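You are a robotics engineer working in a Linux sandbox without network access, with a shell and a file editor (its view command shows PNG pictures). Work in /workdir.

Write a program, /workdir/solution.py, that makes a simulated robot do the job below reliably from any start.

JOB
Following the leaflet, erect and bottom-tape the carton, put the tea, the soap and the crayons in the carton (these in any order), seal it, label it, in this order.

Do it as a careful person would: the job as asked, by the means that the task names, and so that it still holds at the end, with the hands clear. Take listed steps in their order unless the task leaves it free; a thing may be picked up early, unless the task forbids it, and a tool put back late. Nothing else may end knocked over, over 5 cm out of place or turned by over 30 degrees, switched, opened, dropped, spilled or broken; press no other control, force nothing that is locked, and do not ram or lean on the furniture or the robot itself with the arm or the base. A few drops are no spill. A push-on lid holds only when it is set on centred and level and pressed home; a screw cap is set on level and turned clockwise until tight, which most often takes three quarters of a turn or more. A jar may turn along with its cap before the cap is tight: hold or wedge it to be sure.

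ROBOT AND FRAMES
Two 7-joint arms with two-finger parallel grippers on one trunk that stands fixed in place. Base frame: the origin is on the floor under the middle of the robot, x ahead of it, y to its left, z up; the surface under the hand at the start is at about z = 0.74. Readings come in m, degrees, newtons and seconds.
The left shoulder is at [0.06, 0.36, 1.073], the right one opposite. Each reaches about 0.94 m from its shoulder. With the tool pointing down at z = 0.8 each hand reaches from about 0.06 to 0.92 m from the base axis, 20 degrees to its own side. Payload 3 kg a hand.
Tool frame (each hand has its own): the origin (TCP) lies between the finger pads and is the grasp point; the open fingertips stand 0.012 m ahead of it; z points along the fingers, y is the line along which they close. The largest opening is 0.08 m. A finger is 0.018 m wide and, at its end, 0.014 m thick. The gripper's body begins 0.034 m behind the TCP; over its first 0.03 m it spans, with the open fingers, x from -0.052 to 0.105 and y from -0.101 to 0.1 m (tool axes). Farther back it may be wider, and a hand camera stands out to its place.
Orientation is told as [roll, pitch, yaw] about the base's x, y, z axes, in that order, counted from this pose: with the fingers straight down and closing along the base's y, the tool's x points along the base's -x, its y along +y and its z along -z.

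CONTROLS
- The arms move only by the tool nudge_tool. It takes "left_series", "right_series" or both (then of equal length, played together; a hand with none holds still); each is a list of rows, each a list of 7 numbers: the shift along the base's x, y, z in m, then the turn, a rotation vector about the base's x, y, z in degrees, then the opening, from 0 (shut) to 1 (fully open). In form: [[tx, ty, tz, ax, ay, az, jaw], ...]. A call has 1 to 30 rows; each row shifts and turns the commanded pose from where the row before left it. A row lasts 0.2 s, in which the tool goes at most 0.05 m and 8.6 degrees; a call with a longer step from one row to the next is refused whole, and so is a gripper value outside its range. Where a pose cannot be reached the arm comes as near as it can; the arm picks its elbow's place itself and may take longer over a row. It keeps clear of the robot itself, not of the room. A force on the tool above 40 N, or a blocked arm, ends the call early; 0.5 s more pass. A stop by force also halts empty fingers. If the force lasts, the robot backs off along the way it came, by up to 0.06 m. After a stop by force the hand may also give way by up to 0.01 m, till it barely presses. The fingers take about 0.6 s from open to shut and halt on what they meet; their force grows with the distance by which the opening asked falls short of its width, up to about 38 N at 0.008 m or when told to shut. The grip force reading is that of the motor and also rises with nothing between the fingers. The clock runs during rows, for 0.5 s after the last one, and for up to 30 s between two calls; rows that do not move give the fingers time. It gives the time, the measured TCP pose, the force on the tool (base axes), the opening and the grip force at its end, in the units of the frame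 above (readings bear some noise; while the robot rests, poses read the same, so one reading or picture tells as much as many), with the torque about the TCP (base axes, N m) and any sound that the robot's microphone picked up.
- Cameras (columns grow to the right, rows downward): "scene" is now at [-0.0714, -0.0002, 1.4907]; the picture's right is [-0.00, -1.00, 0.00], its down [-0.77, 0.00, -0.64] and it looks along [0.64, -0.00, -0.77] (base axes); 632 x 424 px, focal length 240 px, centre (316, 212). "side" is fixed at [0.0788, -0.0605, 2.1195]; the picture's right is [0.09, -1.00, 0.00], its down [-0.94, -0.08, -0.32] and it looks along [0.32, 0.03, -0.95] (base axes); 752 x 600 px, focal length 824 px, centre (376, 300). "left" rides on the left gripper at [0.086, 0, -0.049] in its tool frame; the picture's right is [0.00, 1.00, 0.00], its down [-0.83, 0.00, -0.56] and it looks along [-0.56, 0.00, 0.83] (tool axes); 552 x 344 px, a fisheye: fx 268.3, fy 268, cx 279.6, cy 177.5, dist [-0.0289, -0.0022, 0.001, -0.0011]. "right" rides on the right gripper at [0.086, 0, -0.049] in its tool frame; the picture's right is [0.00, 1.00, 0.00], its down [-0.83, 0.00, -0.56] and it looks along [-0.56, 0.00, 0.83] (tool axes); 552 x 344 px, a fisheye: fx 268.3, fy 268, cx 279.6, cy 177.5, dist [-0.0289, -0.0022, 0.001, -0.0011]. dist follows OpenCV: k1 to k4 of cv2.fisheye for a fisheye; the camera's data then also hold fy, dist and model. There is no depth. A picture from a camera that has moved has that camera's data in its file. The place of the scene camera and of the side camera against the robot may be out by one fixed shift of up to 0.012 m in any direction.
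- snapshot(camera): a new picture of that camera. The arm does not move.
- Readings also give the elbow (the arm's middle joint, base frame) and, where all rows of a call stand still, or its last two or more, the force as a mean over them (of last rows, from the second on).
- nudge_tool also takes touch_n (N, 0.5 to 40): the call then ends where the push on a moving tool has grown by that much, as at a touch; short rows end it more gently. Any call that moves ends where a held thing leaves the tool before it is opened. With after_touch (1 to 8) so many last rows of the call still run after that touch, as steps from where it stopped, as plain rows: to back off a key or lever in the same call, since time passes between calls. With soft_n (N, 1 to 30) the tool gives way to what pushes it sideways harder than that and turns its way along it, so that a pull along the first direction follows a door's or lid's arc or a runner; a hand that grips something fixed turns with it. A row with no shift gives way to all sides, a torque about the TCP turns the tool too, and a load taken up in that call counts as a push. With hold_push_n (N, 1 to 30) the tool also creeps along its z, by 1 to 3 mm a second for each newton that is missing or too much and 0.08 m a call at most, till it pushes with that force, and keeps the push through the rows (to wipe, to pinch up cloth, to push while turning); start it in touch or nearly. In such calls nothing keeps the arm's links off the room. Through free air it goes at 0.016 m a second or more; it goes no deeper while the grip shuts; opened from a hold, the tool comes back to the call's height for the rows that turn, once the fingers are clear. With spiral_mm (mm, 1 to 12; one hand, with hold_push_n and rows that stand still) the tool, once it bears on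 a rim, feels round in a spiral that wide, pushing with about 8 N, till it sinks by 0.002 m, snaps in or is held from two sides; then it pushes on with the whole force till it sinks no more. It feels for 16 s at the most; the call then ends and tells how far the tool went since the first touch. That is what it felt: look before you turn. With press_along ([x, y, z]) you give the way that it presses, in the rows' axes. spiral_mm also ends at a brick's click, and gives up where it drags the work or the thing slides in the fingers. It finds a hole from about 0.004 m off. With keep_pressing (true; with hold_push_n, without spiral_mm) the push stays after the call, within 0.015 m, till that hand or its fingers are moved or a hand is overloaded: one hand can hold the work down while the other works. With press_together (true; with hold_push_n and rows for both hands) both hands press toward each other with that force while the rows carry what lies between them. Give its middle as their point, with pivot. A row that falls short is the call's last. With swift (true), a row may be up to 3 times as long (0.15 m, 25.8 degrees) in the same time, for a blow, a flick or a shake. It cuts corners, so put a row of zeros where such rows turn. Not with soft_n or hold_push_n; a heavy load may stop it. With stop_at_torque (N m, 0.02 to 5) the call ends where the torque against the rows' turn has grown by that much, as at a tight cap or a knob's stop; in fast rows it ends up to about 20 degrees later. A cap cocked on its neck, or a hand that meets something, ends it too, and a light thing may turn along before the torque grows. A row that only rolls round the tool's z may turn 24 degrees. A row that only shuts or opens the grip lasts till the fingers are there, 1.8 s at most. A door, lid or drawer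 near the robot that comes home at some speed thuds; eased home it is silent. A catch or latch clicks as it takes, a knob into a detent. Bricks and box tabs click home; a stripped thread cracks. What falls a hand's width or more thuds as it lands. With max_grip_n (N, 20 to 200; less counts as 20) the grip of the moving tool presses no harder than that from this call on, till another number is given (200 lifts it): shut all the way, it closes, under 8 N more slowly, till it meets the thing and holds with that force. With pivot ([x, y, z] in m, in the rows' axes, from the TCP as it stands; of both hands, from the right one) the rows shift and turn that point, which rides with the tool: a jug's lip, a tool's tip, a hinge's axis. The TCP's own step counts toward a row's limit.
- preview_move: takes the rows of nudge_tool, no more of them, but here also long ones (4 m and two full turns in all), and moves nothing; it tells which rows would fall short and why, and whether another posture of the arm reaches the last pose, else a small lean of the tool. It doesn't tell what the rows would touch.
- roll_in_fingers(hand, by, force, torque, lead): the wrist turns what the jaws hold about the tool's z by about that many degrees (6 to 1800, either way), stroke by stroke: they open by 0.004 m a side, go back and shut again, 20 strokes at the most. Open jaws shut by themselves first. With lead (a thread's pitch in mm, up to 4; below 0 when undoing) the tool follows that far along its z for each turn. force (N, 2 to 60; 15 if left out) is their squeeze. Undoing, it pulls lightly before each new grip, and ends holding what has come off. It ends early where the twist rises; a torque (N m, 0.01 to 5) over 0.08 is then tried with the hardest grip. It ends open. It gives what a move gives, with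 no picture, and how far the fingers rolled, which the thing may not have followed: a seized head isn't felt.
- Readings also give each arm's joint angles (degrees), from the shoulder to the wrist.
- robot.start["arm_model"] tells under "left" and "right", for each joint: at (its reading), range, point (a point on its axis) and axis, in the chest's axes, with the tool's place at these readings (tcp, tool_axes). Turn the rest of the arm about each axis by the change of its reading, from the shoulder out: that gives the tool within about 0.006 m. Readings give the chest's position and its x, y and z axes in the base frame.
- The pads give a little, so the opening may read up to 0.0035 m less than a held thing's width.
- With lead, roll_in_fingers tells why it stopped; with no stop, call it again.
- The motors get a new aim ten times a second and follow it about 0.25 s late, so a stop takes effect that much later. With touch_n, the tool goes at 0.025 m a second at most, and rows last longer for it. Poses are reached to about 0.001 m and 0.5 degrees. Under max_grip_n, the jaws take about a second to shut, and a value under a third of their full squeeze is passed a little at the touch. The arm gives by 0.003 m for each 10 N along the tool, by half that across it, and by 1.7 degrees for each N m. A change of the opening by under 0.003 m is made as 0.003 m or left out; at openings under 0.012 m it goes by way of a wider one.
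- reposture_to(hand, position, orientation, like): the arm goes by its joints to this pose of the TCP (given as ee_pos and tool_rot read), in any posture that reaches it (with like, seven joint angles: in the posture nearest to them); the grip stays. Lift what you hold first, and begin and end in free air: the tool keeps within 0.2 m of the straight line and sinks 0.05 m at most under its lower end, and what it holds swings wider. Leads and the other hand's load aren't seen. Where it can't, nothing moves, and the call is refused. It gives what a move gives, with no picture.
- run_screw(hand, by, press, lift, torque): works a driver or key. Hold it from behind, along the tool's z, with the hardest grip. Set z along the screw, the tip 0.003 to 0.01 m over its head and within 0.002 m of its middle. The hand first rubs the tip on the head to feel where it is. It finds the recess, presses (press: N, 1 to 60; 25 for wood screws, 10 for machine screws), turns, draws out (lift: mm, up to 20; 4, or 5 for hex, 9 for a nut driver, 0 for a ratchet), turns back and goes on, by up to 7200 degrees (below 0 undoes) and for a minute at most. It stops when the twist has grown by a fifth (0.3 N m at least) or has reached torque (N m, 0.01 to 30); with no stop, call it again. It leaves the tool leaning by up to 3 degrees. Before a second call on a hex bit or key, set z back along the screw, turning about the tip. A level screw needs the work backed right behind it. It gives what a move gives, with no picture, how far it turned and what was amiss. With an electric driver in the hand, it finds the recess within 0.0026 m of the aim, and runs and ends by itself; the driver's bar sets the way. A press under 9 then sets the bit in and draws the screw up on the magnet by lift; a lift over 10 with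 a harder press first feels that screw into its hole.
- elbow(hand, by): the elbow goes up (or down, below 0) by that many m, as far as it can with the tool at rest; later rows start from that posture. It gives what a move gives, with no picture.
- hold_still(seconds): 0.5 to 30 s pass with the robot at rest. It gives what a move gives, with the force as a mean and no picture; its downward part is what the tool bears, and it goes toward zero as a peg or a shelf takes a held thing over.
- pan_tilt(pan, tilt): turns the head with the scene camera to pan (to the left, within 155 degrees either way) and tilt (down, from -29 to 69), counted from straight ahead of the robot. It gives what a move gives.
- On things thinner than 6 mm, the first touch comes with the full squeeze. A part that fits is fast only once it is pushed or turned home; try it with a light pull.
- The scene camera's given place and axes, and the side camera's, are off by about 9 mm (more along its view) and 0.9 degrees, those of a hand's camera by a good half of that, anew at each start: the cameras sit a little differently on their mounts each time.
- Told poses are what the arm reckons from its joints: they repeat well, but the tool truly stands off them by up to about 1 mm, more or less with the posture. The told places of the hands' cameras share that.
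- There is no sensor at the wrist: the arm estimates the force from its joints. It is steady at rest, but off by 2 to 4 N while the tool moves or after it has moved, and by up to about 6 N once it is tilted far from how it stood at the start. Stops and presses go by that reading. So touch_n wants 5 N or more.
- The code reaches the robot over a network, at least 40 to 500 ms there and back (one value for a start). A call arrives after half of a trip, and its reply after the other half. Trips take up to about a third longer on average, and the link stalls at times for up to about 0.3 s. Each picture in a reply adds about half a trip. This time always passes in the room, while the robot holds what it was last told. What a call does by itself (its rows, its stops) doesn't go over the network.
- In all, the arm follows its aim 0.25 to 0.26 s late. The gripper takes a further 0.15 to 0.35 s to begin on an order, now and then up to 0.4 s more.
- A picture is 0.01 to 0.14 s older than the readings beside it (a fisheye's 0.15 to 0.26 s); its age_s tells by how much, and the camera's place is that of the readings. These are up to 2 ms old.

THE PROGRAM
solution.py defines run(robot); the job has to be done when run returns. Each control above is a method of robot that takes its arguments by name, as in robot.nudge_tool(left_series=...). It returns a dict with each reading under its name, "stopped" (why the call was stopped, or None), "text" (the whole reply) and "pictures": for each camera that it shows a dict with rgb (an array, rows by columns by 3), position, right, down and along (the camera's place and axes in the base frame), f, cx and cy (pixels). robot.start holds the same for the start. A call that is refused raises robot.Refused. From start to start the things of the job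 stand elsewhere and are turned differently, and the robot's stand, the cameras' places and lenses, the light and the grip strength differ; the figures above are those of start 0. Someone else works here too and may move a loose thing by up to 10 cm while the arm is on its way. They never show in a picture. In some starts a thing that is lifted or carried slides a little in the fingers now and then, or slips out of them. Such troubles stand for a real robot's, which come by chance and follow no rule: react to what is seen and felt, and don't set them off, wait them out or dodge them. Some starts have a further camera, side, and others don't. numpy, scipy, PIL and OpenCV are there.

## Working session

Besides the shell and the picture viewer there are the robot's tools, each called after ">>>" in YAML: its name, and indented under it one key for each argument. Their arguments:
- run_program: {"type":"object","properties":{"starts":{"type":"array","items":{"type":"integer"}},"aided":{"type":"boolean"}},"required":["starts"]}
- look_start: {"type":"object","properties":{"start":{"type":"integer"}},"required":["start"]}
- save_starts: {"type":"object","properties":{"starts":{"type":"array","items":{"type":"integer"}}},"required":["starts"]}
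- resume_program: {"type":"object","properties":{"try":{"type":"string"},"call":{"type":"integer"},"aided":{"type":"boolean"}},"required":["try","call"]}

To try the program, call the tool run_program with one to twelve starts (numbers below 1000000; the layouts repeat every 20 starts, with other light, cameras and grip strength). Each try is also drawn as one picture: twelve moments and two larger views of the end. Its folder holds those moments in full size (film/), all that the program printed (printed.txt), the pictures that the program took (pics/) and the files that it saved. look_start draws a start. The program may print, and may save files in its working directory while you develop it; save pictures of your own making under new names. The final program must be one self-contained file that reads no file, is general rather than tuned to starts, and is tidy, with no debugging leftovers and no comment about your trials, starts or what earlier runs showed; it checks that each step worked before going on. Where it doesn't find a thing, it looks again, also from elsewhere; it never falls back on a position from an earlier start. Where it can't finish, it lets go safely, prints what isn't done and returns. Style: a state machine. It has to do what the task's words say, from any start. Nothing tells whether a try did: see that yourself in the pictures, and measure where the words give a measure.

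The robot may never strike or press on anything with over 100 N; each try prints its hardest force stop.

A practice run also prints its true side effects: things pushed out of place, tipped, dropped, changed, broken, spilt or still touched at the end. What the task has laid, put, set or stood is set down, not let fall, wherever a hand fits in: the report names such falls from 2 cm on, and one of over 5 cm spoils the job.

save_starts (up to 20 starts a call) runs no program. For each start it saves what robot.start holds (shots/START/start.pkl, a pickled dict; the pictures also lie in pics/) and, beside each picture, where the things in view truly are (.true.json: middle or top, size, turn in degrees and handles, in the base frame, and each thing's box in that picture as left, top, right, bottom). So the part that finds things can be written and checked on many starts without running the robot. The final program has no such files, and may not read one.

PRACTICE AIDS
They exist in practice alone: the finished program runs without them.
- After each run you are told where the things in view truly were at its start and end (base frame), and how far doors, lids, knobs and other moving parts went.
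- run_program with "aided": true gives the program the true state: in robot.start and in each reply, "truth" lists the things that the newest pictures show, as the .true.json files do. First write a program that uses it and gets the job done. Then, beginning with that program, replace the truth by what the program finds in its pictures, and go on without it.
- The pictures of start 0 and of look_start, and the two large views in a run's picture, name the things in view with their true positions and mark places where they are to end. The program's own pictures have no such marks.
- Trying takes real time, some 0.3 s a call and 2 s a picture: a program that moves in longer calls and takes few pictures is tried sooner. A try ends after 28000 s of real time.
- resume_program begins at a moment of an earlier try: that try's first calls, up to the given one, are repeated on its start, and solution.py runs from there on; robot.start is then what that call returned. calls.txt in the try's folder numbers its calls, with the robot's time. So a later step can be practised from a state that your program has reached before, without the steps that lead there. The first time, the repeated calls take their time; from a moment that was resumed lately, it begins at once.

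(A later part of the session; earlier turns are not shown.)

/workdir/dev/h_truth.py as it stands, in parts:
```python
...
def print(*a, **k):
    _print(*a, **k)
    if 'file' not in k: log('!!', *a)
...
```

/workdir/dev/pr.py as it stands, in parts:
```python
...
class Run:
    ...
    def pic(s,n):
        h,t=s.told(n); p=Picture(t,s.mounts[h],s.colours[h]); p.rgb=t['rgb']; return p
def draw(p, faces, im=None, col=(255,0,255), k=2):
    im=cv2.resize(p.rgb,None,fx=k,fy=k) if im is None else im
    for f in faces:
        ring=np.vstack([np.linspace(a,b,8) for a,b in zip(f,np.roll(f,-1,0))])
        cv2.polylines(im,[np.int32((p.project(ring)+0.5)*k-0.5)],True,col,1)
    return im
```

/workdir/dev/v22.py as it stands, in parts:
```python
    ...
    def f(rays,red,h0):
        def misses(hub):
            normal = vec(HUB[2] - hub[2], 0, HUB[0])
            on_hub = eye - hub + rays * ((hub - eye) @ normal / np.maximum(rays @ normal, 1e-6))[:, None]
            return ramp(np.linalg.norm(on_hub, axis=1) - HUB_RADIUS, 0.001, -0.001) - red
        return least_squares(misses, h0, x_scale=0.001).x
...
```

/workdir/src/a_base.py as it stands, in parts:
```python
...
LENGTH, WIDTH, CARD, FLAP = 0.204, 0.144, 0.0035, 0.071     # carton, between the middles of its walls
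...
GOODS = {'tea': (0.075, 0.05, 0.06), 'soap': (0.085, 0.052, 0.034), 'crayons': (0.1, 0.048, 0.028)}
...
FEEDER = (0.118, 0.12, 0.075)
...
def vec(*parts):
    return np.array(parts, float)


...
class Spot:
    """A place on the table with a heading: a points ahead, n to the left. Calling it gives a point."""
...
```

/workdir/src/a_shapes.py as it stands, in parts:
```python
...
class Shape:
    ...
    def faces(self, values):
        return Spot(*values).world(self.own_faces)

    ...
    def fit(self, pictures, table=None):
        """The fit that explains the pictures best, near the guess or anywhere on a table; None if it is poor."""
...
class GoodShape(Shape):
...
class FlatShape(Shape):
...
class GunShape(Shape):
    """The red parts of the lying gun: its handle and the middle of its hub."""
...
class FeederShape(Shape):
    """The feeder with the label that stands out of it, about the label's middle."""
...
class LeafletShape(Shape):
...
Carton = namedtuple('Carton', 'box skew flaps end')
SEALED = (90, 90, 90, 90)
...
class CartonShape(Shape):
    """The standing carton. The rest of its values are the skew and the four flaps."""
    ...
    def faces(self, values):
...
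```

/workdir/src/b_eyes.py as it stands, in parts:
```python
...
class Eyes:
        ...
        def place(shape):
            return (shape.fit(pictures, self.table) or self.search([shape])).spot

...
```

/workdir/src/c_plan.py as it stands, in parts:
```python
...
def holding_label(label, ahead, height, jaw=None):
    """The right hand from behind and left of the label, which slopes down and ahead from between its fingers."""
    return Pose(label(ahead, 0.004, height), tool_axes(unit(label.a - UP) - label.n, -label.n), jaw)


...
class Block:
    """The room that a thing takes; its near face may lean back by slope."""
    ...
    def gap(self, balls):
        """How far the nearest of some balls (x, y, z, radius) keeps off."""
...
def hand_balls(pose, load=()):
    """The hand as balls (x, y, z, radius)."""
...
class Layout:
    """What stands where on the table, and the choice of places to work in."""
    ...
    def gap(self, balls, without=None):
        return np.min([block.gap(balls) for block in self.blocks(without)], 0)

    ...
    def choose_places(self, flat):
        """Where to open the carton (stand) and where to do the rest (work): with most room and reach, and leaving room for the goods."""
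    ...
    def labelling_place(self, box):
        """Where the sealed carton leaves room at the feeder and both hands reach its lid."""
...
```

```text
truly, at the start (base frame, m): tea middle [0.355, 0.012, 0.77], turned 58.0 degrees; carton inside top [0.413, 0.331, 0.813], turned -110.0 degrees; soap middle [0.573, -0.003, 0.757], turned 156.0 degrees; crayons middle [0.342, -0.205, 0.754], turned 17.0 degrees; return waybill middle [0.496, -0.146, 0.815], turned -108.0 degrees; carton left bottom flap middle [0.388, 0.372, 0.748], turned to 0.0 degrees (shut 90.0, open 0.0); carton left wall middle [0.466, 0.345, 0.748], turned to 2.0 degrees (shut 90.0, open 0.0); carton front bottom flap middle [0.374, 0.345, 0.742], turned to 0.0 degrees (shut 90.0, open 0.0); carton left top flap middle [0.543, 0.317, 0.748], turned to 0.0 degrees (shut 90.0, open 0.0); carton front top flap middle [0.537, 0.287, 0.742], turned to 0.0 degrees (shut 90.0, open 0.0); carton back bottom flap middle [0.327, 0.213, 0.751], turned to 0.0 degrees (shut 90.0, open 0.0); red tape gun middle [0.473, 0.599, 0.769], turned -4.0 degrees; label feeder middle [0.521, -0.154, 0.777], turned -108.0 degrees; carton back wall middle [0.409, 0.184, 0.751], turned to 178.0 degrees (shut 90.0, open 0.0); carton right bottom flap middle [0.321, 0.184, 0.744], turned to -0.0 degrees (shut 90.0, open 0.0); carton right wall middle [0.398, 0.156, 0.744], turned to 2.0 degrees (shut 90.0, open 0.0)
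truly, at the end (base frame, m): carton middle [0.443, 0.208, 0.792], turned -20.0 degrees; tea middle [0.372, 0.16, 0.777], turned -111.0 degrees; carton inside top [0.418, 0.141, 0.748], turned -20.0 degrees; crayons middle [0.46, 0.127, 0.795], turned -110.0 degrees; return waybill middle [0.432, 0.174, 0.845], turned 70.0 degrees; red tape gun middle [0.475, 0.604, 0.769], turned -4.0 degrees; label feeder middle [0.521, -0.154, 0.777], turned -108.0 degrees
truly, parts that move: carton left bottom flap turns from 90 (shut) to 0 (open) degrees: 0 at the start, 0 to 109.2 on the way, 89.7 at the end; carton left wall turns from 90 (shut) to 0 (open) degrees: 2 at the start, 2 to 135 on the way, 88 at the end; carton front bottom flap turns from 90 (shut) to 0 (open) degrees: 0 at the start, -77.3 to 91 on the way, 90 at the end; carton left top flap turns from 90 (shut) to 0 (open) degrees: 0 at the start, -1.3 to 109.3 on the way, 89.9 at the end; carton front top flap turns from 90 (shut) to 0 (open) degrees: 0 at the start, -108 to 91 on the way, 90.2 at the end; carton back bottom flap turns from 90 (shut) to 0 (open) degrees: 0 at the start, -80.6 to 90.3 on the way, 90 at the end; carton back wall turns from 90 (shut) to 0 (open) degrees: 178 at the start, 45 to 178 on the way, 92 at the end; carton right bottom flap turns from 90 (shut) to 0 (open) degrees: -0 at the start, -0 to 109.3 on the way, 89.8 at the end
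spread: stopped in row 14 (right hand): the force on the tool passed its limit at 40 N (the readings are from after the stop); the commanded pose is now the measured one
The carton is packed, sealed and labelled.

start 120: the program ran to its end; ended at 1194 s after 558 calls; force stops 0; side effects: none; picture: runs/095_start120/film.png
truly, at the start (base frame, m): tea middle [0.581, -0.371, 0.77], turned 52.0 degrees; carton inside top [0.425, 0.201, 0.813], turned -102.0 degrees; soap middle [0.509, -0.199, 0.757], turned 20.0 degrees; crayons middle [0.409, -0.327, 0.754], turned -161.0 degrees; return waybill middle [0.69, -0.245, 0.815], turned -68.0 degrees; carton left top flap middle [0.556, 0.205, 0.748], turned to 0.0 degrees (shut 90.0, open 0.0); carton front top flap middle [0.553, 0.174, 0.742], turned to 0.0 degrees (shut 90.0, open 0.0); carton left wall middle [0.475, 0.222, 0.748], turned to 2.0 degrees (shut 90.0, open 0.0); carton left bottom flap middle [0.394, 0.238, 0.748], turned to 0.0 degrees (shut 90.0, open 0.0); carton back top flap middle [0.525, 0.038, 0.751], turned to 0.0 degrees (shut 90.0, open 0.0); carton front bottom flap middle [0.384, 0.21, 0.742], turned to 0.0 degrees (shut 90.0, open 0.0); red tape gun middle [0.544, 0.414, 0.769], turned 2.0 degrees; carton back wall middle [0.44, 0.055, 0.751], turned to 178.0 degrees (shut 90.0, open 0.0); carton right top flap middle [0.515, 0.009, 0.744], turned to -0.0 degrees (shut 90.0, open 0.0); label feeder middle [0.714, -0.235, 0.777], turned -68.0 degrees; leaflet middle [0.843, 0.19, 0.873], turned -89.0 degrees
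truly, at the end (base frame, m): carton middle [0.478, 0.032, 0.792], turned 1.0 degrees; tea middle [0.427, -0.039, 0.777], turned -90.0 degrees; carton inside top [0.478, -0.04, 0.748], turned 1.0 degrees; soap middle [0.521, -0.039, 0.764], turned -90.0 degrees; crayons middle [0.523, -0.039, 0.795], turned 90.0 degrees; return waybill middle [0.478, -0.007, 0.845], turned 91.0 degrees; carton back top flap middle [0.485, -0.076, 0.843], turned to 90.2 degrees (shut 90.0, open 0.0); carton back wall middle [0.486, -0.112, 0.792], turned to 92.8 degrees (shut 90.0, open 0.0); carton left top flap middle [0.415, -0.039, 0.839], turned to 89.9 degrees (shut 90.0, open 0.0); carton right top flap middle [0.548, -0.041, 0.839], turned to 89.9 degrees (shut 90.0, open 0.0); red tape gun middle [0.548, 0.415, 0.769], turned 1.0 degrees; carton front top flap middle [0.478, -0.004, 0.843], turned to 90.2 degrees (shut 90.0, open 0.0)
truly, parts that move: carton left top flap turns from 90 (shut) to 0 (open) degrees: 0 at the start, -1.1 to 110.2 on the way, 89.9 at the end; carton front top flap turns from 90 (shut) to 0 (open) degrees: 0 at the start, -115 to 90.9 on the way, 90.2 at the end; carton left wall turns from 90 (shut) to 0 (open) degrees: 2 at the start, 2 to 135 on the way, 87.2 at the end; carton left bottom flap turns from 90 (shut) to 0 (open) degrees: 0 at the start, 0 to 111.7 on the way, 89.7 at the end; carton back top flap turns from 90 (shut) to 0 (open) degrees: 0 at the start, -115.1 to 90.3 on the way, 90.2 at the end; carton front bottom flap turns from 90 (shut) to 0 (open) degrees: 0 at the start, -78.4 to 91 on the way, 90 at the end; carton back wall turns from 90 (shut) to 0 (open) degrees: 178 at the start, 45 to 178 on the way, 92.8 at the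 end; carton right top flap turns from 90 (shut) to 0 (open) degrees: -0 at the start, -0 to 107.7 on the way, 89.9 at the end
The carton is packed, sealed and labelled.

start 121: the program ran to its end; ended at 1012 s after 510 calls; force stops 0; side effects: none; picture: runs/095_start121/film.png
truly, at the start (base frame, m): tea middle [0.42, -0.2, 0.77], turned -17.0 degrees; carton inside top [0.413, 0.143, 0.813], turned -105.0 degrees; soap middle [0.334, -0.178, 0.757], turned 11.0 degrees; crayons middle [0.365, -0.383, 0.754], turned 88.0 degrees; return waybill middle [0.541, -0.239, 0.815], turned -119.0 degrees; label feeder middle [0.564, -0.252, 0.777], turned -119.0 degrees; carton left top flap middle [0.544, 0.139, 0.748], turned to 0.0 degrees (shut 90.0, open 0.0); carton front top flap middle [0.54, 0.109, 0.742], turned to 0.0 degrees (shut 90.0, open 0.0); carton left wall middle [0.464, 0.161, 0.748], turned to 2.0 degrees (shut 90.0, open 0.0); leaflet middle [0.765, 0.065, 0.873], turned -88.0 degrees; carton right top flap middle [0.492, -0.054, 0.744], turned to -0.0 degrees (shut 90.0, open 0.0); carton back top flap middle [0.504, -0.026, 0.751], turned to 0.0 degrees (shut 90.0, open 0.0); carton right wall middle [0.413, -0.033, 0.744], turned to 2.0 degrees (shut 90.0, open 0.0); carton left bottom flap middle [0.385, 0.182, 0.748], turned to 0.0 degrees (shut 90.0, open 0.0); carton back wall middle [0.42, -0.004, 0.751], turned to 178.0 degrees (shut 90.0, open 0.0); carton front bottom flap middle [0.373, 0.154, 0.742], turned to 0.0 degrees (shut 90.0, open 0.0)
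truly, at the end (base frame, m): carton middle [0.394, 0.009, 0.861], turned 180.0 degrees; tea middle [0.51, -0.379, 0.77], turned -60.0 degrees; carton inside top [0.394, -0.063, 0.906], turned 180.0 degrees; soap middle [0.64, -0.388, 0.757], turned 30.0 degrees; crayons middle [0.365, -0.383, 0.754], turned 88.0 degrees; return waybill middle [0.541, -0.239, 0.815], turned -119.0 degrees; carton back bottom flap middle [0.388, -0.099, 0.912], turned to 90.3 degrees (shut 90.0, open 0.0); carton left bottom flap middle [0.457, -0.061, 0.908], turned to 90.0 degrees (shut 90.0, open 0.0); carton back wall middle [0.388, -0.135, 0.861], turned to 92.7 degrees (shut 90.0, open 0.0); carton right bottom flap middle [0.325, -0.064, 0.908], turned to 90.0 degrees (shut 90.0, open 0.0); carton front bottom flap middle [0.394, -0.027, 0.912], turned to 90.3 degrees (shut 90.0, open 0.0); carton left wall middle [0.493, -0.063, 0.861], turned to 87.3 degrees (shut 90.0, open 0.0); label feeder middle [0.564, -0.252, 0.777], turned -119.0 degrees; carton right wall middle [0.289, -0.063, 0.861], turned to 87.3 degrees (shut 90.0, open 0.0); red tape gun middle [0.472, 0.432, 0.767], turned 5.0 degrees; carton back top flap middle [0.388, -0.134, 0.775], turned to 1.7 degrees (shut 90.0, open 0.0)
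truly, parts that move: carton left top flap turns from 90 (shut) to 0 (open) degrees: 0 at the start, -0.6 to 0 on the way, -0.5 at the end; carton front top flap turns from 90 (shut) to 0 (open) degrees: 0 at the start, 0 to 2.4 on the way, 1.4 at the end; carton left wall turns from 90 (shut) to 0 (open) degrees: 2 at the start, 2 to 135 on the way, 87.3 at the end; carton right top flap turns from 90 (shut) to 0 (open) degrees: -0 at the start, -0 to 0.4 on the way, 0.3 at the end; carton back top flap turns from 90 (shut) to 0 (open) degrees: 0 at the start, -0.3 to 5.5 on the way, 1.7 at the end; carton right wall turns from 90 (shut) to 0 (open) degrees: 2 at the start, 2 to 135 on the way, 87.3 at the end; carton left bottom flap turns from 90 (shut) to 0 (open) degrees: 0 at the start, 0 to 114.6 on the way, 90 at the end; carton back wall turns from 90 (shut) to 0 (open) degrees: 178 at the start, 45 to 178 on the way, 92.7 at the end
make_room: someone has moved the tea
make_room: stopped in row 4 (right hand): the held thing left the tool; the commanded pose is now the measured one
take_gun: stopped in row 10 (left hand): the held thing left the tool; the commanded pose is now the measured one
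return_gun: stopped (left hand): the held thing left the tool; the commanded pose is now the measured one
flip_gun: the left hand cannot reach its pose
recover: the left hand cannot reach its pose
recover: the left hand cannot reach its pose
flip_gun: the left hand cannot reach its pose
recover: the left hand cannot reach its pose
flip_gun: the left hand cannot reach its pose
Not done: tape the bottom, pack the tea, pack the soap, pack the crayons, tape the top, label the carton, put the tape gun back

start 122: the program ran to its end; ended at 1401 s after 693 calls; force stops 0; side effects: none; picture: runs/095_start122/film.png
truly, at the start (base frame, m): tea middle [0.558, -0.021, 0.77], turned -33.0 degrees; carton inside top [0.51, 0.291, 0.813], turned -132.0 degrees; soap middle [0.382, -0.026, 0.757], turned -80.0 degrees; crayons middle [0.375, -0.27, 0.754], turned 69.0 degrees; return waybill middle [0.513, -0.205, 0.815], turned -69.0 degrees; label feeder middle [0.538, -0.195, 0.777], turned -69.0 degrees; carton right top flap middle [0.491, 0.08, 0.744], turned to -0.0 degrees (shut 90.0, open 0.0); carton back top flap middle [0.514, 0.1, 0.751], turned to 0.0 degrees (shut 90.0, open 0.0); carton right wall middle [0.429, 0.135, 0.744], turned to 2.0 degrees (shut 90.0, open 0.0); carton back wall middle [0.45, 0.157, 0.751], turned to 178.0 degrees (shut 90.0, open 0.0); carton left bottom flap middle [0.502, 0.339, 0.748], turned to 0.0 degrees (shut 90.0, open 0.0); red tape gun middle [0.596, 0.525, 0.769], turned 2.0 degrees; carton front bottom flap middle [0.479, 0.319, 0.742], turned to 0.0 degrees (shut 90.0, open 0.0); leaflet middle [0.793, 0.114, 0.873], turned -98.0 degrees; carton left wall middle [0.563, 0.284, 0.748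], turned to 2.0 degrees (shut 90.0, open 0.0); carton front top flap middle [0.607, 0.204, 0.742], turned to 0.0 degrees (shut 90.0, open 0.0)
truly, at the end (base frame, m): carton middle [0.473, 0.18, 0.792], turned -12.0 degrees; tea middle [0.433, 0.116, 0.777], turned 79.0 degrees; carton inside top [0.458, 0.11, 0.748], turned -12.0 degrees; soap middle [0.514, 0.106, 0.764], turned -101.0 degrees; crayons middle [0.504, 0.1, 0.808], turned 79.0 degrees; return waybill middle [0.468, 0.144, 0.845], turned 78.0 degrees; label feeder middle [0.537, -0.195, 0.777], turned -69.0 degrees; red tape gun middle [0.599, 0.528, 0.769], turned 2.0 degrees
truly, parts that move: carton right top flap turns from 90 (shut) to 0 (open) degrees: -0 at the start, -0 to 99.6 on the way, 89.9 at the end; carton back top flap turns from 90 (shut) to 0 (open) degrees: 0 at the start, -115.8 to 90.3 on the way, 90.2 at the end; carton right wall turns from 90 (shut) to 0 (open) degrees: 2 at the start, 2 to 135 on the way, 87.7 at the end; carton back wall turns from 90 (shut) to 0 (open) degrees: 178 at the start, 45 to 178 on the way, 92.3 at the end; carton left bottom flap turns from 90 (shut) to 0 (open) degrees: 0 at the start, 0 to 112.7 on the way, 89.7 at the end; carton front bottom flap turns from 90 (shut) to 0 (open) degrees: 0 at the start, -78.3 to 91 on the way, 90 at the end; carton left wall turns from 90 (shut) to 0 (open) degrees: 2 at the start, 2 to 135 on the way, 87.7 at the end; carton front top flap turns from 90 (shut) to 0 (open) degrees: 0 at the start, -116.6 to 90.9 on the way, 90.2 at the end
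pack: stopped in row 5 (right hand): the held thing left the tool; the commanded pose is now the measured one
pack: stopped (right hand): the held thing left the tool; the commanded pose is now the measured one
The carton is packed, sealed and labelled.

start 123: the program ran to its end; ended at 1540 s after 824 calls; force stops 1, the hardest at 40 N; side effects: none; picture: runs/095_start123/film.png
truly, at the start (base frame, m): tea middle [0.534, -0.035, 0.77], turned 101.0 degrees; carton inside top [0.445, 0.25, 0.813], turned -90.0 degrees; soap middle [0.355, -0.08, 0.757], turned -178.0 degrees; crayons middle [0.459, -0.301, 0.754], turned 99.0 degrees; return waybill middle [0.565, -0.19, 0.815], turned -90.0 degrees; label feeder middle [0.591, -0.19, 0.777], turned -90.0 degrees; carton left top flap middle [0.572, 0.28, 0.748], turned to 0.0 degrees (shut 90.0, open 0.0); carton left wall middle [0.49, 0.28, 0.748], turned to 2.0 degrees (shut 90.0, open 0.0); red tape gun middle [0.534, 0.504, 0.769], turned 10.0 degrees; carton front top flap middle [0.576, 0.25, 0.742], turned to 0.0 degrees (shut 90.0, open 0.0); carton left bottom flap middle [0.407, 0.28, 0.748], turned to 0.0 degrees (shut 90.0, open 0.0); carton front bottom flap middle [0.404, 0.25, 0.742], turned to 0.0 degrees (shut 90.0, open 0.0); carton back top flap middle [0.576, 0.11, 0.751], turned to 0.0 degrees (shut 90.0, open 0.0); carton back wall middle [0.49, 0.11, 0.751], turned to 178.0 degrees (shut 90.0, open 0.0); leaflet middle [0.869, 0.18, 0.873], turned -90.0 degrees; carton right top flap middle [0.572, 0.08, 0.744], turned to -0.0 degrees (shut 90.0, open 0.0)
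truly, at the end (base frame, m): carton middle [0.485, 0.16, 0.792], turned -15.0 degrees; tea middle [0.42, 0.107, 0.777], turned -105.0 degrees; carton inside top [0.467, 0.091, 0.748], turned -15.0 degrees; soap middle [0.51, 0.082, 0.764], turned 75.0 degrees; crayons middle [0.511, 0.081, 0.795], turned 75.0 degrees; return waybill middle [0.479, 0.121, 0.845], turned 76.0 degrees; red tape gun middle [0.54, 0.517, 0.769], turned 10.0 degrees; label feeder middle [0.591, -0.19, 0.777], turned -90.0 degrees
truly, parts that move: carton left top flap turns from 90 (shut) to 0 (open) degrees: 0 at the start, -1.3 to 109.4 on the way, 89.9 at the end; carton left wall turns from 90 (shut) to 0 (open) degrees: 2 at the start, 2 to 135 on the way, 87.8 at the end; carton front top flap turns from 90 (shut) to 0 (open) degrees: 0 at the start, -115.7 to 91 on the way, 90.2 at the end; carton left bottom flap turns from 90 (shut) to 0 (open) degrees: 0 at the start, 0 to 115.3 on the way, 89.7 at the end; carton front bottom flap turns from 90 (shut) to 0 (open) degrees: 0 at the start, -78.2 to 91.1 on the way, 90 at the end; carton back top flap turns from 90 (shut) to 0 (open) degrees: 0 at the start, -115.7 to 90.3 on the way, 90.2 at the end; carton back wall turns from 90 (shut) to 0 (open) degrees: 178 at the start, 45 to 178 on the way, 92.2 at the end; carton right top flap turns from 90 (shut) to 0 (open) degrees: -0 at the start, -0 to 108.8 on the way, 89.9 at the end
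make_room: someone has moved the soap
make_room: stopped in row 8 (right hand): the held thing left the tool; the commanded pose is now the measured one
take_gun: stopped in row 16 (left hand): the held thing left the tool; the commanded pose is now the measured one
slide_gun: stopped in row 4 (left hand): the force on the tool passed its limit at 40 N (the readings are from after the stop); the commanded pose is now the measured one
The carton is packed, sealed and labelled.
```

```bash
cd /workdir; cat dev/w1.py dev/w3.py dev/pr.py dev/mk.py; ls runs/095_start121; head -c 600 runs/095_start121/calls.txt
```

```text
"""w1 run from to [n]: pictures of a plain run"""
import sys, glob, cv2, numpy as np, os
d=glob.glob('/workdir/runs/'+sys.argv[1])[0]; out=[]
for f in sorted(glob.glob(d+'/pics/*.png')):
    b=os.path.basename(f); n=int(b.split('_')[0])
    if int(sys.argv[2])<=n<=int(sys.argv[3]) and ('left' in b or 'right' in b):
        im=cv2.imread(f); im=cv2.resize(np.uint8(255*(im/255)**0.7),None,fx=0.7,fy=0.7); cv2.putText(im,b[:-4],(3,18),0,0.6,(0,255,255),2); out.append(im)
out=out[:int((sys.argv+[8])[4])]; n=min(4,len(out)); out+=[out[0]*0]*(-len(out)%n)
cv2.imwrite('/tmp/a.png',np.vstack([np.hstack(out[i:i+n]) for i in range(0,len(out),n)]))
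"""w3 run:n,n run:n ...: chosen pictures of plain runs"""
import sys, glob, cv2, numpy as np, os
out=[]
for a in sys.argv[1:]:
    r,ns=a.split(':'); d=glob.glob('/workdir/runs/'+r)[0]
    for n in ns.split(','):
        f=[f for f in glob.glob(f'{d}/pics/{int(n):03d}_*.png')][0]
        im=cv2.imread(f); im=cv2.resize(np.uint8(255*(im/255)**0.7),None,fx=0.85,fy=0.85); cv2.putText(im,r[-4:]+':'+n,(3,18),0,0.6,(0,255,255),2); out.append(im)
n=min(3,len(out)); out+=[out[0]*0]*(-len(out)%n)
cv2.imwrite('/tmp/a.png',np.vstack([np.hstack(out[i:i+n]) for i in range(0,len(out),n)]))
"""plain runs: pictures with the program's own calibration"""
import sys, glob, json, os, pickle, cv2, numpy as np
src='\n\n\n'.join(open(f).read() for f in sorted(glob.glob('/workdir/src/*.py')))
src=src.replace("        if area > 200 and covered", "        self.dbg = round(float(covered / (area + 1)), 2), round(float(shown / (length + 1)), 2), round(fine(best)); self.best = best\n        if area > 200 and covered")
src=src.replace("    def world(self, points):", "    def __repr__(self):\n        return f'({self.x:.3f}, {self.y:.3f}) heading {self.heading:.1f}'\n\n    def world(self, points):")
exec(src)
class Run:
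    def __init__(s, name):
        s.d=glob.glob('/workdir/runs/'+name)[0]; s.files={}
        for f in sorted(glob.glob(s.d+'/pics/*.png')):
            n,h=os.path.basename(f)[:-4].split('_')
            if h in HANDS and int(n): s.files[int(n)]=(h,f)
        s.first=sorted(s.files)[:8]; snaps=[s.told(n) for n in s.first]
        c=s.d+'/cal.pkl'
        if not os.path.exists(c): pickle.dump(fit_mounts(snaps),open(c,'wb'))
        s.mounts=pickle.load(open(c,'rb'))
        s.colours={h: table_colour([t for hand,t in snaps if hand==h]) for h in HANDS}
        s.table=Table([s.pic(n) for n in s.first])
    def told(s,n):
        h,f=s.files[n]; t=json.load(open(f[:-3]+'json')); t['rgb']=cv2.imread(f)[...,::-1].copy(); t['position']=np.array(t['position']); return h,t
    def pic(s,n):
        h,t=s.told(n); p=Picture(t,s.mounts[h],s.colours[h]); p.rgb=t['rgb']; return p
def draw(p, faces, im=None, col=(255,0,255), k=2):
    im=cv2.resize(p.rgb,None,fx=k,fy=k) if im is None else im
    for f in faces:
        ring=np.vstack([np.linspace(a,b,8) for a,b in zip(f,np.roll(f,-1,0))])
        cv2.polylines(im,[np.int32((p.project(ring)+0.5)*k-0.5)],True,col,1)
    return im
"""states.pkl for plain runs"""
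from pr import *
h=open('/workdir/dev/h_log.py').read(); exec(h[h.index('def _plain'):h.index('def _rich')])
def state(name, calls, carton, done, **more):
    r=Run(name); P=[r.pic(n) for n in r.first]; place=lambda s:s.fit(P,r.table).spot
    goods={n:Block(place(GoodShape(n,s)),s) for n,s in GOODS.items()}
    L=Layout(r.table,place(LeafletShape()),place(FeederShape()),place(GunShape()),goods); flat=place(FlatShape()); L.choose_places(flat)
    packed={n:L.goods.pop(n) for n in GOODS if f'pack the {n}' in done}
    for n,s in more.pop('goods',{}).items(): L.goods[n].spot=s
    print(name,L.gun,L.work,L.leaflet.spot)
    out={}
    for c,st in calls.items():
        j=dict(state=st,visits=Counter(),done=set(done),layout=L,flat=None if carton else flat,carton=carton,before=None,gun=L.gun if carton else None,packed=packed,**more)
        out[c]=({k:_plain(v) for k,v in j.items()},None,dict(mounts=r.mounts,colours=r.colours,table=_plain(r.table)))
    pickle.dump(out,open(r.d+'/states.pkl','wb'))
if __name__=='__main__':
    state('087_start104',{277:'check_gun'},Carton(Spot(0.506,0.118,-13),89,(88,88,52,51),'bottom'),['erect the carton'],goods=dict(tea=Spot(0.751,-0.22,0),soap=Spot(0.449,-0.24,0)))
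    state('087_start105',{487:'check_gun',511:'check_gun',757:'check_gun'},Carton(Spot(0.508,0.03,-4),92.6,SEALED,'top'),Job.STEPS[:5],sounded_right=True)
    state('087_start106',{25:'make_room'},None,[])
calls.txt
film
film.png
pics
printed.txt
solution.py
1 1.1 s nudge_tool
2 3.9 s reposture_to
3 5.8 s reposture_to
4 6.7 s nudge_tool
5 8.0 s hold_still
6 8.2 s snapshot
7 8.6 s snapshot
8 10.7 s reposture_to
9 13.0 s reposture_to
10 14.0 s nudge_tool
11 15.2 s hold_still
12 15.4 s snapshot
13 15.8 s snapshot
14 18.1 s reposture_to
15 20.1 s reposture_to
16 21.0 s nudge_tool
17 22.2 s hold_still
18 22.5 s snapshot
19 22.8 s snapshot
20 25.4 s reposture_to
21 28.2 s reposture_to
22 29.2 s nudge_tool
23 30.4 s hold_still
24 30.7 s snapshot
25 31.0 s snapshot
26 63.9 s reposture_to
27 65.2 s nudge_tool
28 66.5 s hold_still
29 66.7 s snapshot
30 71.8
```

View /workdir/runs/095_start121/film.png

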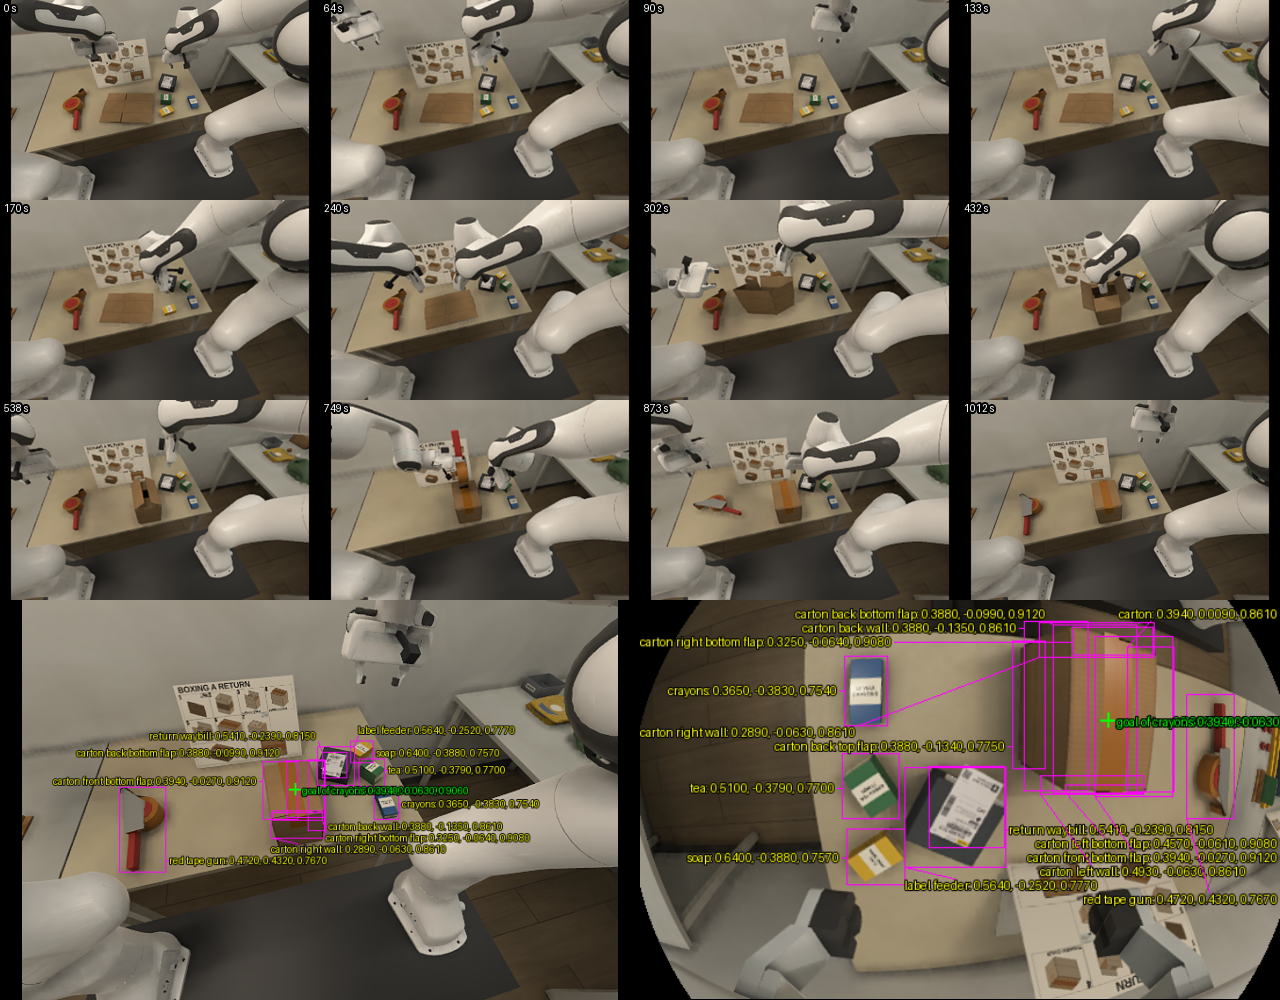

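View /workdir/runs/095_start113/film.png

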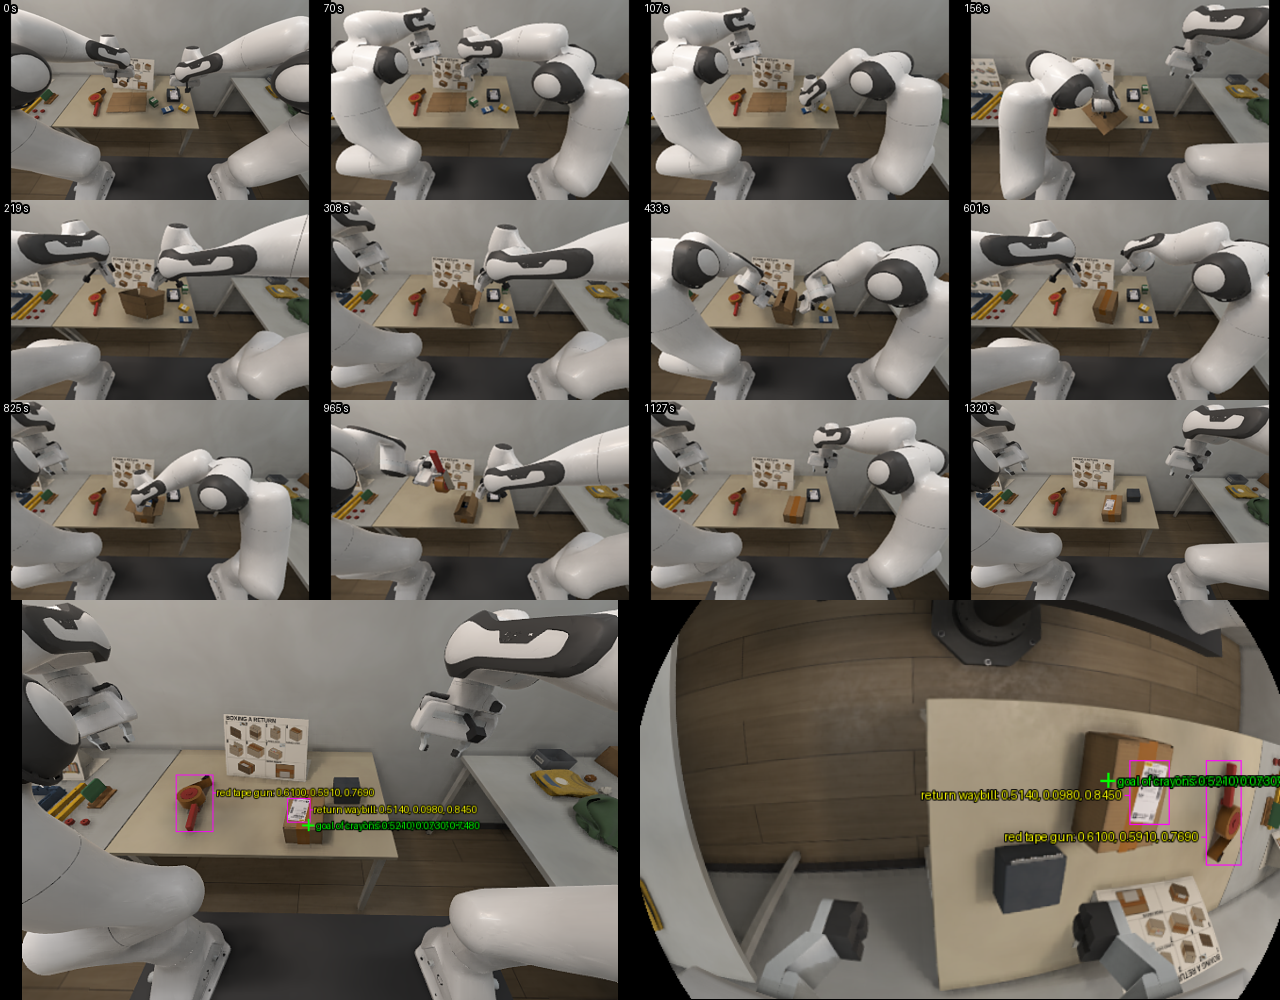

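```bash
cd /workdir; awk '$1>=560{printf "%s:%s:%s ", $1, $2, substr($4,1,4)}' runs/095_start113/calls.txt; echo; echo; awk '$1>=400{printf "%s:%s:%s ", $1, $2, substr($4,1,4)}' runs/095_start121/calls.txt; ls -d runs/*start{13,33,53,73,93}
```

```text
560:1122.6:nudg 561:1127.3:repo 562:1128.6:nudg 563:1129.8:hold 564:1129.9:snap 565:1131.8:nudg 566:1134.4:repo 567:1136.9:nudg 568:1138.7:hold 569:1140.0:nudg 570:1140.8:nudg 571:1142.7:nudg 572:1145.2:repo 573:1146.6:nudg 574:1148.9:repo 575:1150.8:repo 576:1151.7:nudg 577:1152.8:hold 578:1153.0:snap 579:1153.2:snap 580:1156.7:repo 581:1157.6:nudg 582:1160.1:repo 583:1161.3:nudg 584:1162.5:hold 585:1162.6:snap 586:1164.5:nudg 587:1167.1:repo 588:1169.6:nudg 589:1171.2:hold 590:1172.3:nudg 591:1173.2:nudg 592:1175.0:nudg 593:1177.5:repo 594:1178.9:nudg 595:1181.0:repo 596:1182.9:repo 597:1183.8:nudg 598:1185.0:hold 599:1185.1:snap 600:1185.3:snap 601:1188.8:repo 602:1189.7:nudg 603:1192.2:repo 604:1193.5:nudg 605:1194.6:hold 606:1194.8:snap 607:1196.7:nudg 608:1199.3:repo 609:1201.5:nudg 610:1203.1:hold 611:1204.4:nudg 612:1205.2:nudg 613:1207.1:nudg 614:1209.6:repo 615:1211.0:nudg 616:1213.1:repo 617:1215.0:repo 618:1215.9:nudg 619:1217.0:hold 620:1217.2:snap 621:1217.5:snap 622:1221.0:repo 623:1221.8:nudg 624:1224.3:repo 625:1225.5:nudg 626:1226.7:hold 627:1226.9:snap 628:1228.7:nudg 629:1231.3:repo 630:1233.4:nudg 631:1235.8:nudg 632:1237.2:nudg 633:1238.5:nudg 634:1239.3:nudg 635:1242.8:nudg 636:1244.0:nudg 637:1247.0:repo 638:1248.6:nudg 639:1255.3:nudg 640:1258.3:nudg 641:1260.6:nudg 642:1262.9:nudg 643:1265.4:nudg 644:1267.7:nudg 645:1270.4:nudg 646:1271.8:nudg 647:1278.6:nudg 648:1281.5:nudg 649:1288.1:nudg 650:1291.8:nudg 651:1298.4:nudg 652:1302.3:nudg 653:1303.9:nudg 654:1306.4:repo 655:1310.3:repo 656:1311.7:nudg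 657:1312.8:hold 658:1313.0:snap 659:1313.3:snap 660:1316.7:repo 661:1318.7:repo 662:1319.5:nudg 

400:805.1:repo 401:806.0:nudg 402:807.2:hold 403:807.5:snap 404:807.8:snap 405:814.3:repo 406:816.0:repo 407:816.9:nudg 408:818.2:hold 409:818.4:snap 410:818.8:snap 411:824.6:repo 412:826.9:repo 413:827.9:nudg 414:829.1:hold 415:829.4:snap 416:829.7:snap 417:836.2:repo 418:837.3:nudg 419:838.5:hold 420:838.8:snap 421:842.2:nudg 422:848.5:repo 423:850.6:nudg 424:851.8:nudg 425:853.1:nudg 426:854.1:nudg 427:856.4:nudg 428:857.7:nudg 429:859.7:nudg 430:865.0:repo 431:866.6:nudg 432:867.8:hold 433:868.1:snap 434:871.5:nudg 435:873.4:repo 436:874.6:nudg 437:875.8:hold 438:876.0:snap 439:879.2:nudg 440:880.8:repo 441:882.9:nudg 442:884.6:nudg 443:886.5:nudg 444:889.4:nudg 445:890.8:nudg 446:893.1:nudg 447:894.8:repo 448:895.9:nudg 449:897.1:hold 450:897.4:snap 451:901.1:nudg 452:906.3:repo 453:909.0:nudg 454:910.8:nudg 455:912.7:nudg 456:914.7:nudg 457:916.4:hold 458:917.7:nudg 459:918.9:nudg 460:920.4:nudg 461:922.1:hold 462:923.3:nudg 463:924.2:nudg 464:925.2:nudg 465:926.9:hold 466:928.1:nudg 467:929.1:nudg 468:930.9:nudg 469:935.7:repo 470:937.7:repo 471:938.9:nudg 472:940.6:repo 473:941.8:nudg 474:943.0:hold 475:943.3:snap 476:946.6:nudg 477:951.9:repo 478:954.5:nudg 479:956.3:nudg 480:958.1:nudg 481:959.9:nudg 482:961.6:hold 483:962.7:nudg 484:963.7:nudg 485:964.6:nudg 486:966.4:hold 487:967.7:nudg 488:968.7:nudg 489:970.6:nudg 490:975.4:repo 491:976.5:repo 492:977.9:nudg 493:979.7:repo 494:980.8:nudg 495:982.0:hold 496:982.3:snap 497:985.8:nudg 498:991.1:repo 499:993.9:nudg 500:994.8:nudg 501:996.6:hold 502:998.3:nudg 503:999.3:nudg 504:1001.4:nudg 505:1005.4:repo 506:1006.8:nudg 507:1008.6:hold 508:1009.5:nudg 509:1010.5:nudg 510:1011.4:nudg runs/062_start13
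runs/064_start33
runs/084_start93
runs/086_start93ls: cannot access 'runs/*start53': No such file or directory
ls: cannot access 'runs/*start73': No such file or directory
```

```bash
cd /workdir/dev; export OMP_NUM_THREADS=1; cat > y1.py <<'E'
from pr import *
r=Run('095_start113'); out=[]
for n in (564,585,606,627):
    p=r.pic(n); s=FeederShape(Spot(0.664,-0.109,1)); f=s.fit([p],r.table); print(n,f.spot,s.dbg)
    out.append(draw(p,s.faces(vec(*f.spot)))[100:560,250:850])
    for ahead in (-0.08,-0.04):
        b=hand_balls(holding_label(f.spot,ahead,FEEDER[2]+0.005,0.4)); print('  gap',Block(Spot(0.521,0.073,-3),(LENGTH,WIDTH,0.1065)).gap(b), Block(Spot(0.691,-0.108,1),FEEDER).gap(b))
cv2.imwrite('/tmp/a.png',np.vstack([np.hstack(out[:2]),np.hstack(out[2:])])[...,::-1])
E
python3 y1.py; cd ..; grep -A12 "== take_label" runs/086_start93/log.txt | cut -c1-170; grep "see carton" runs/086_start93/log.txt | tail -3 | cut -c1-120
```

```text
== take_label @613
614 take_label+3 repos t1198 L F1,-2,1 w79.9 q-26,-2,-4,103,5,102,-33 R F1,0,0 w79.9 q43,-12,1,137,5,43,-13 
615 take_label+3 nudge t1199 L F0,-1,1 w79.9 q-26,-2,-4,103,5,102,-33 
616 snapshots+3 repos t1202 L F3,0,1 w79.9 q-26,-2,-4,103,5,102,-33 R F3,-2,1 w79.9 q19,21,-2,87,12,82,12 
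617 snapshots+3 nudge t1203 R F2,-3,1 w79.9 q18,26,0,95,12,69,10 
618 snapshots+4 hold_ t1204 L F2,0,2 w79.9 q-26,-2,-4,103,5,102,-33 R F2,-2,0 w79.9 q18,26,0,96,12,69,10 
   see label  664 -109 1.3  err 0.2 0.1 0.3 (0.43, 0.57, 12672, True)
620 take_label+6 nudge t1206 R F1,-1,0 w79.9 q17,21,0,87,11,82,12 
621 take_label+6 repos t1209 L F0,0,2 w79.9 q-26,-2,-4,103,5,102,-33 R F-2,-2,2 w79.9 q38,10,4,114,-62,77,-1 
622 take_label+6 nudge t1212 R F2,-1,3 w32.4 q41,37,-1,112,-70,65,20 
623 take_label+7 nudge t1215 R F2,-2,1 w32.4 q39,39,-2,106,-70,65,16 
624 take_label+8 nudge t1216 R F2,-2,0 w16.2 q39,39,-2,106,-70,65,16 
625 take_label+9 nudge t1218 R F3,-2,5 w0.3 q39,38,-2,107,-70,65,16 
   see carton  515 119 -10 93 90 90 90 90  err 2.2 1.0 -0.0 0.2 0.0 0.0 -0.3 -0.3 (0.95, 0.57, 47108, True) (0.9, 0.59, 
   see carton  509 140 -10 93 90 90 90 90  err 0.8 1.5 -0.0 0.2 0.0 0.0 -0.3 -0.3 (0.95, 0.56, 46698, True)
   see carton  509 140 -10 93 90 90 90 90  err 0.8 1.0 -0.0 -0.1 0.1 0.1 -0.2 -0.2 (0.57, 0.55, 33462, True)Traceback (most recent call last):
  File "/workdir/dev/y1.py", line 4, in <module>
    p=r.pic(n); s=FeederShape(Spot(0.664,-0.109,1)); f=s.fit([p],r.table); print(n,f.spot,s.dbg)
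  File "/workdir/dev/pr.py", line 22, in pic
    h,t=s.told(n); p=Picture(t,s.mounts[h],s.colours[h]); p.rgb=t['rgb']; return p
        ~~~~~~^^^
  File "/workdir/dev/pr.py", line 20, in told
    h,f=s.files[n]; t=json.load(open(f[:-3]+'json')); t['rgb']=cv2.imread(f)[...,::-1].copy(); t['position']=np.array(t['position']); return h,t
        ~~~~~~~^^^
KeyError: 564
```

View /tmp/a.png

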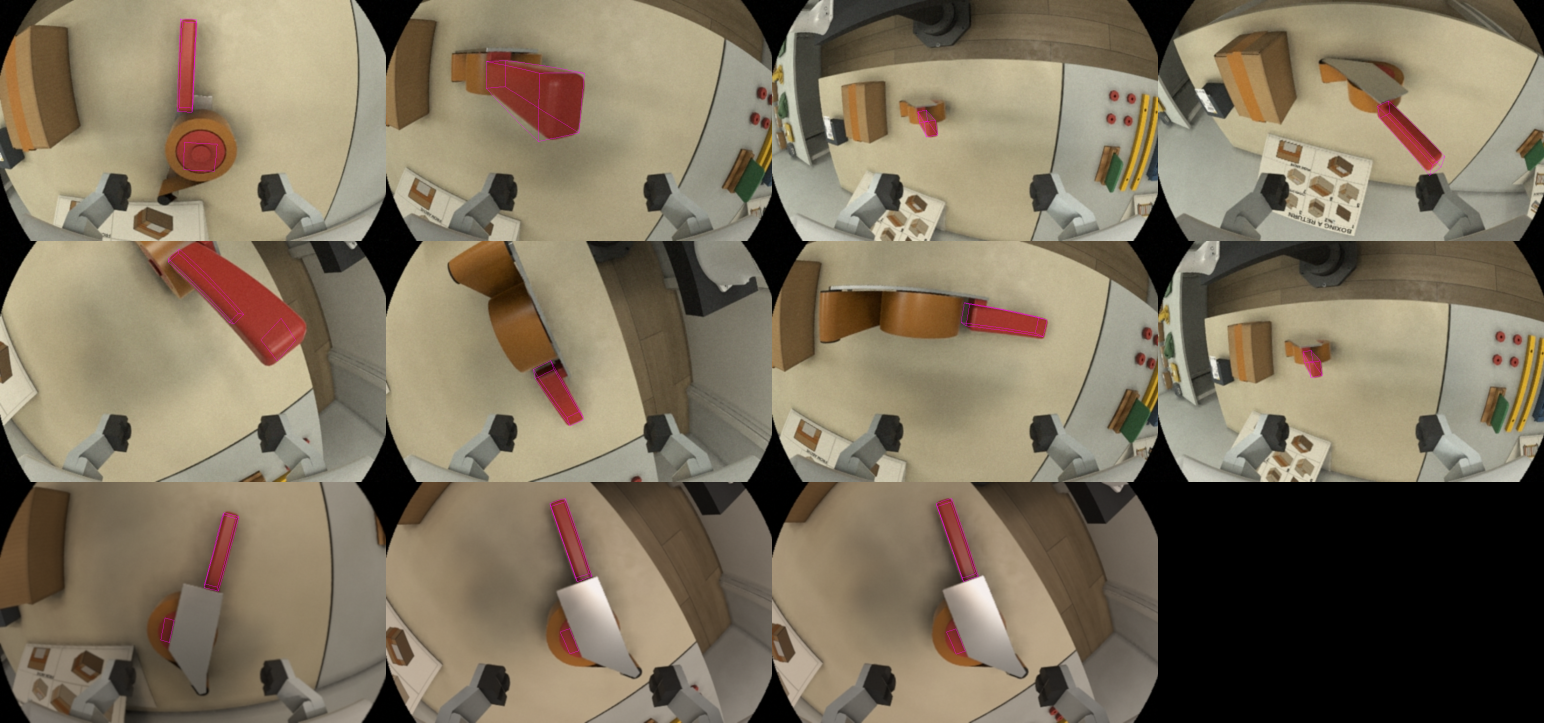

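```bash
cd /workdir/dev; export OMP_NUM_THREADS=1; ls ../runs/095_start113/pics/*.png | tail -22 | xargs -n1 basename | tr '\n' ' '; awk '$1>=530 && $1<562{printf "%s:%s:%s ", $1, $2, substr($4,1,4)}' ../runs/095_start113/calls.txt
```

```text
543_left.png 551_left.png 561_left.png 581_left.png 588_left.png 589_right.png 593_right.png 606_left.png 607_right.png 613_right.png 619_right.png 633_left.png 634_right.png 640_right.png 654_left.png 655_right.png 662_right.png 676_left.png 677_right.png 683_right.png 715_left.png 716_right.png 530:1068.9:repo 531:1070.9:repo 532:1071.7:nudg 533:1072.8:hold 534:1073.0:snap 535:1073.3:snap 536:1080.2:repo 537:1081.3:nudg 538:1082.4:hold 539:1082.5:snap 540:1083.7:nudg 541:1086.3:repo 542:1092.1:repo 543:1094.2:nudg 544:1095.4:nudg 545:1097.5:nudg 546:1098.6:nudg 547:1100.6:nudg 548:1103.3:repo 549:1106.1:repo 550:1107.0:nudg 551:1108.1:hold 552:1108.5:snap 553:1108.7:snap 554:1112.8:repo 555:1114.3:nudg 556:1118.2:repo 557:1119.4:nudg 558:1120.6:hold 559:1120.8:snap 560:1122.6:nudg 561:1127.3:repo 
```

```bash
cd /workdir/dev; export OMP_NUM_THREADS=1; sed -i 's/(564,585,606,627)/(619,640,662,683)/' y1.py; cat >> y1.py <<'E'
for a in (606,633,654,676,715):
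    s=CartonShape(Carton(Spot(0.52,0.073,-3),92,SEALED,'top')); f=s.fit([r.pic(a),r.pic(a+1)],r.table); print(a,f.spot)
P=[r.pic(n) for n in r.first]; place=lambda s:s.fit(P,r.table).spot
goods={n:Block(place(GoodShape(n,s)),s) for n,s in GOODS.items()}
L=Layout(r.table,place(LeafletShape()),place(FeederShape()),place(GunShape()),goods); flat=place(FlatShape()); L.choose_places(flat)
print(L.label,L.gun,L.leaflet.spot,L.work,L.labelling_place(f.spot),r.table.corners)
E
python3 y1.py
```

```text
619 (0.663, -0.108) heading 0.9 (0.45, 0.59, 12668)
  gap -0.006547334861192772 0.027899811319917978
  gap -0.009217814653500501 0.006548118523277958
640 (0.664, -0.108) heading 1.0 (0.45, 0.57, 12487)
  gap -0.006159074715254887 0.027855317143028822
  gap -0.008875797406178946 0.006479926298972354
662 (0.664, -0.108) heading 1.1 (0.45, 0.58, 12507)
  gap -0.005993940848262942 0.027853669073951065
  gap -0.008796664078916008 0.006631166734656076
683 (0.663, -0.108) heading 0.9 (0.45, 0.59, 12659)
  gap -0.006593560028541208 0.02806054138471959
  gap -0.009263528764667498 0.006705031195715781
606 (0.510, 0.050) heading -9.6
633 (0.510, 0.056) heading -10.2
654 (0.510, 0.059) heading -8.9
676 (0.510, 0.061) heading -8.4
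715 (0.524, 0.072) heading -3.1
(0.725, -0.108) heading -179.4 (0.603, 0.588) heading 12.4 (0.912, 0.290) heading -6.2 (0.510, 0.120) heading -10.0 (0.500, 0.050) heading -3.1 [[ 0.3661851  -0.28392756]
 [ 1.0637854  -0.28907585]
 [ 1.0722264   0.85467005]
 [ 0.37462604  0.85981834]]
```

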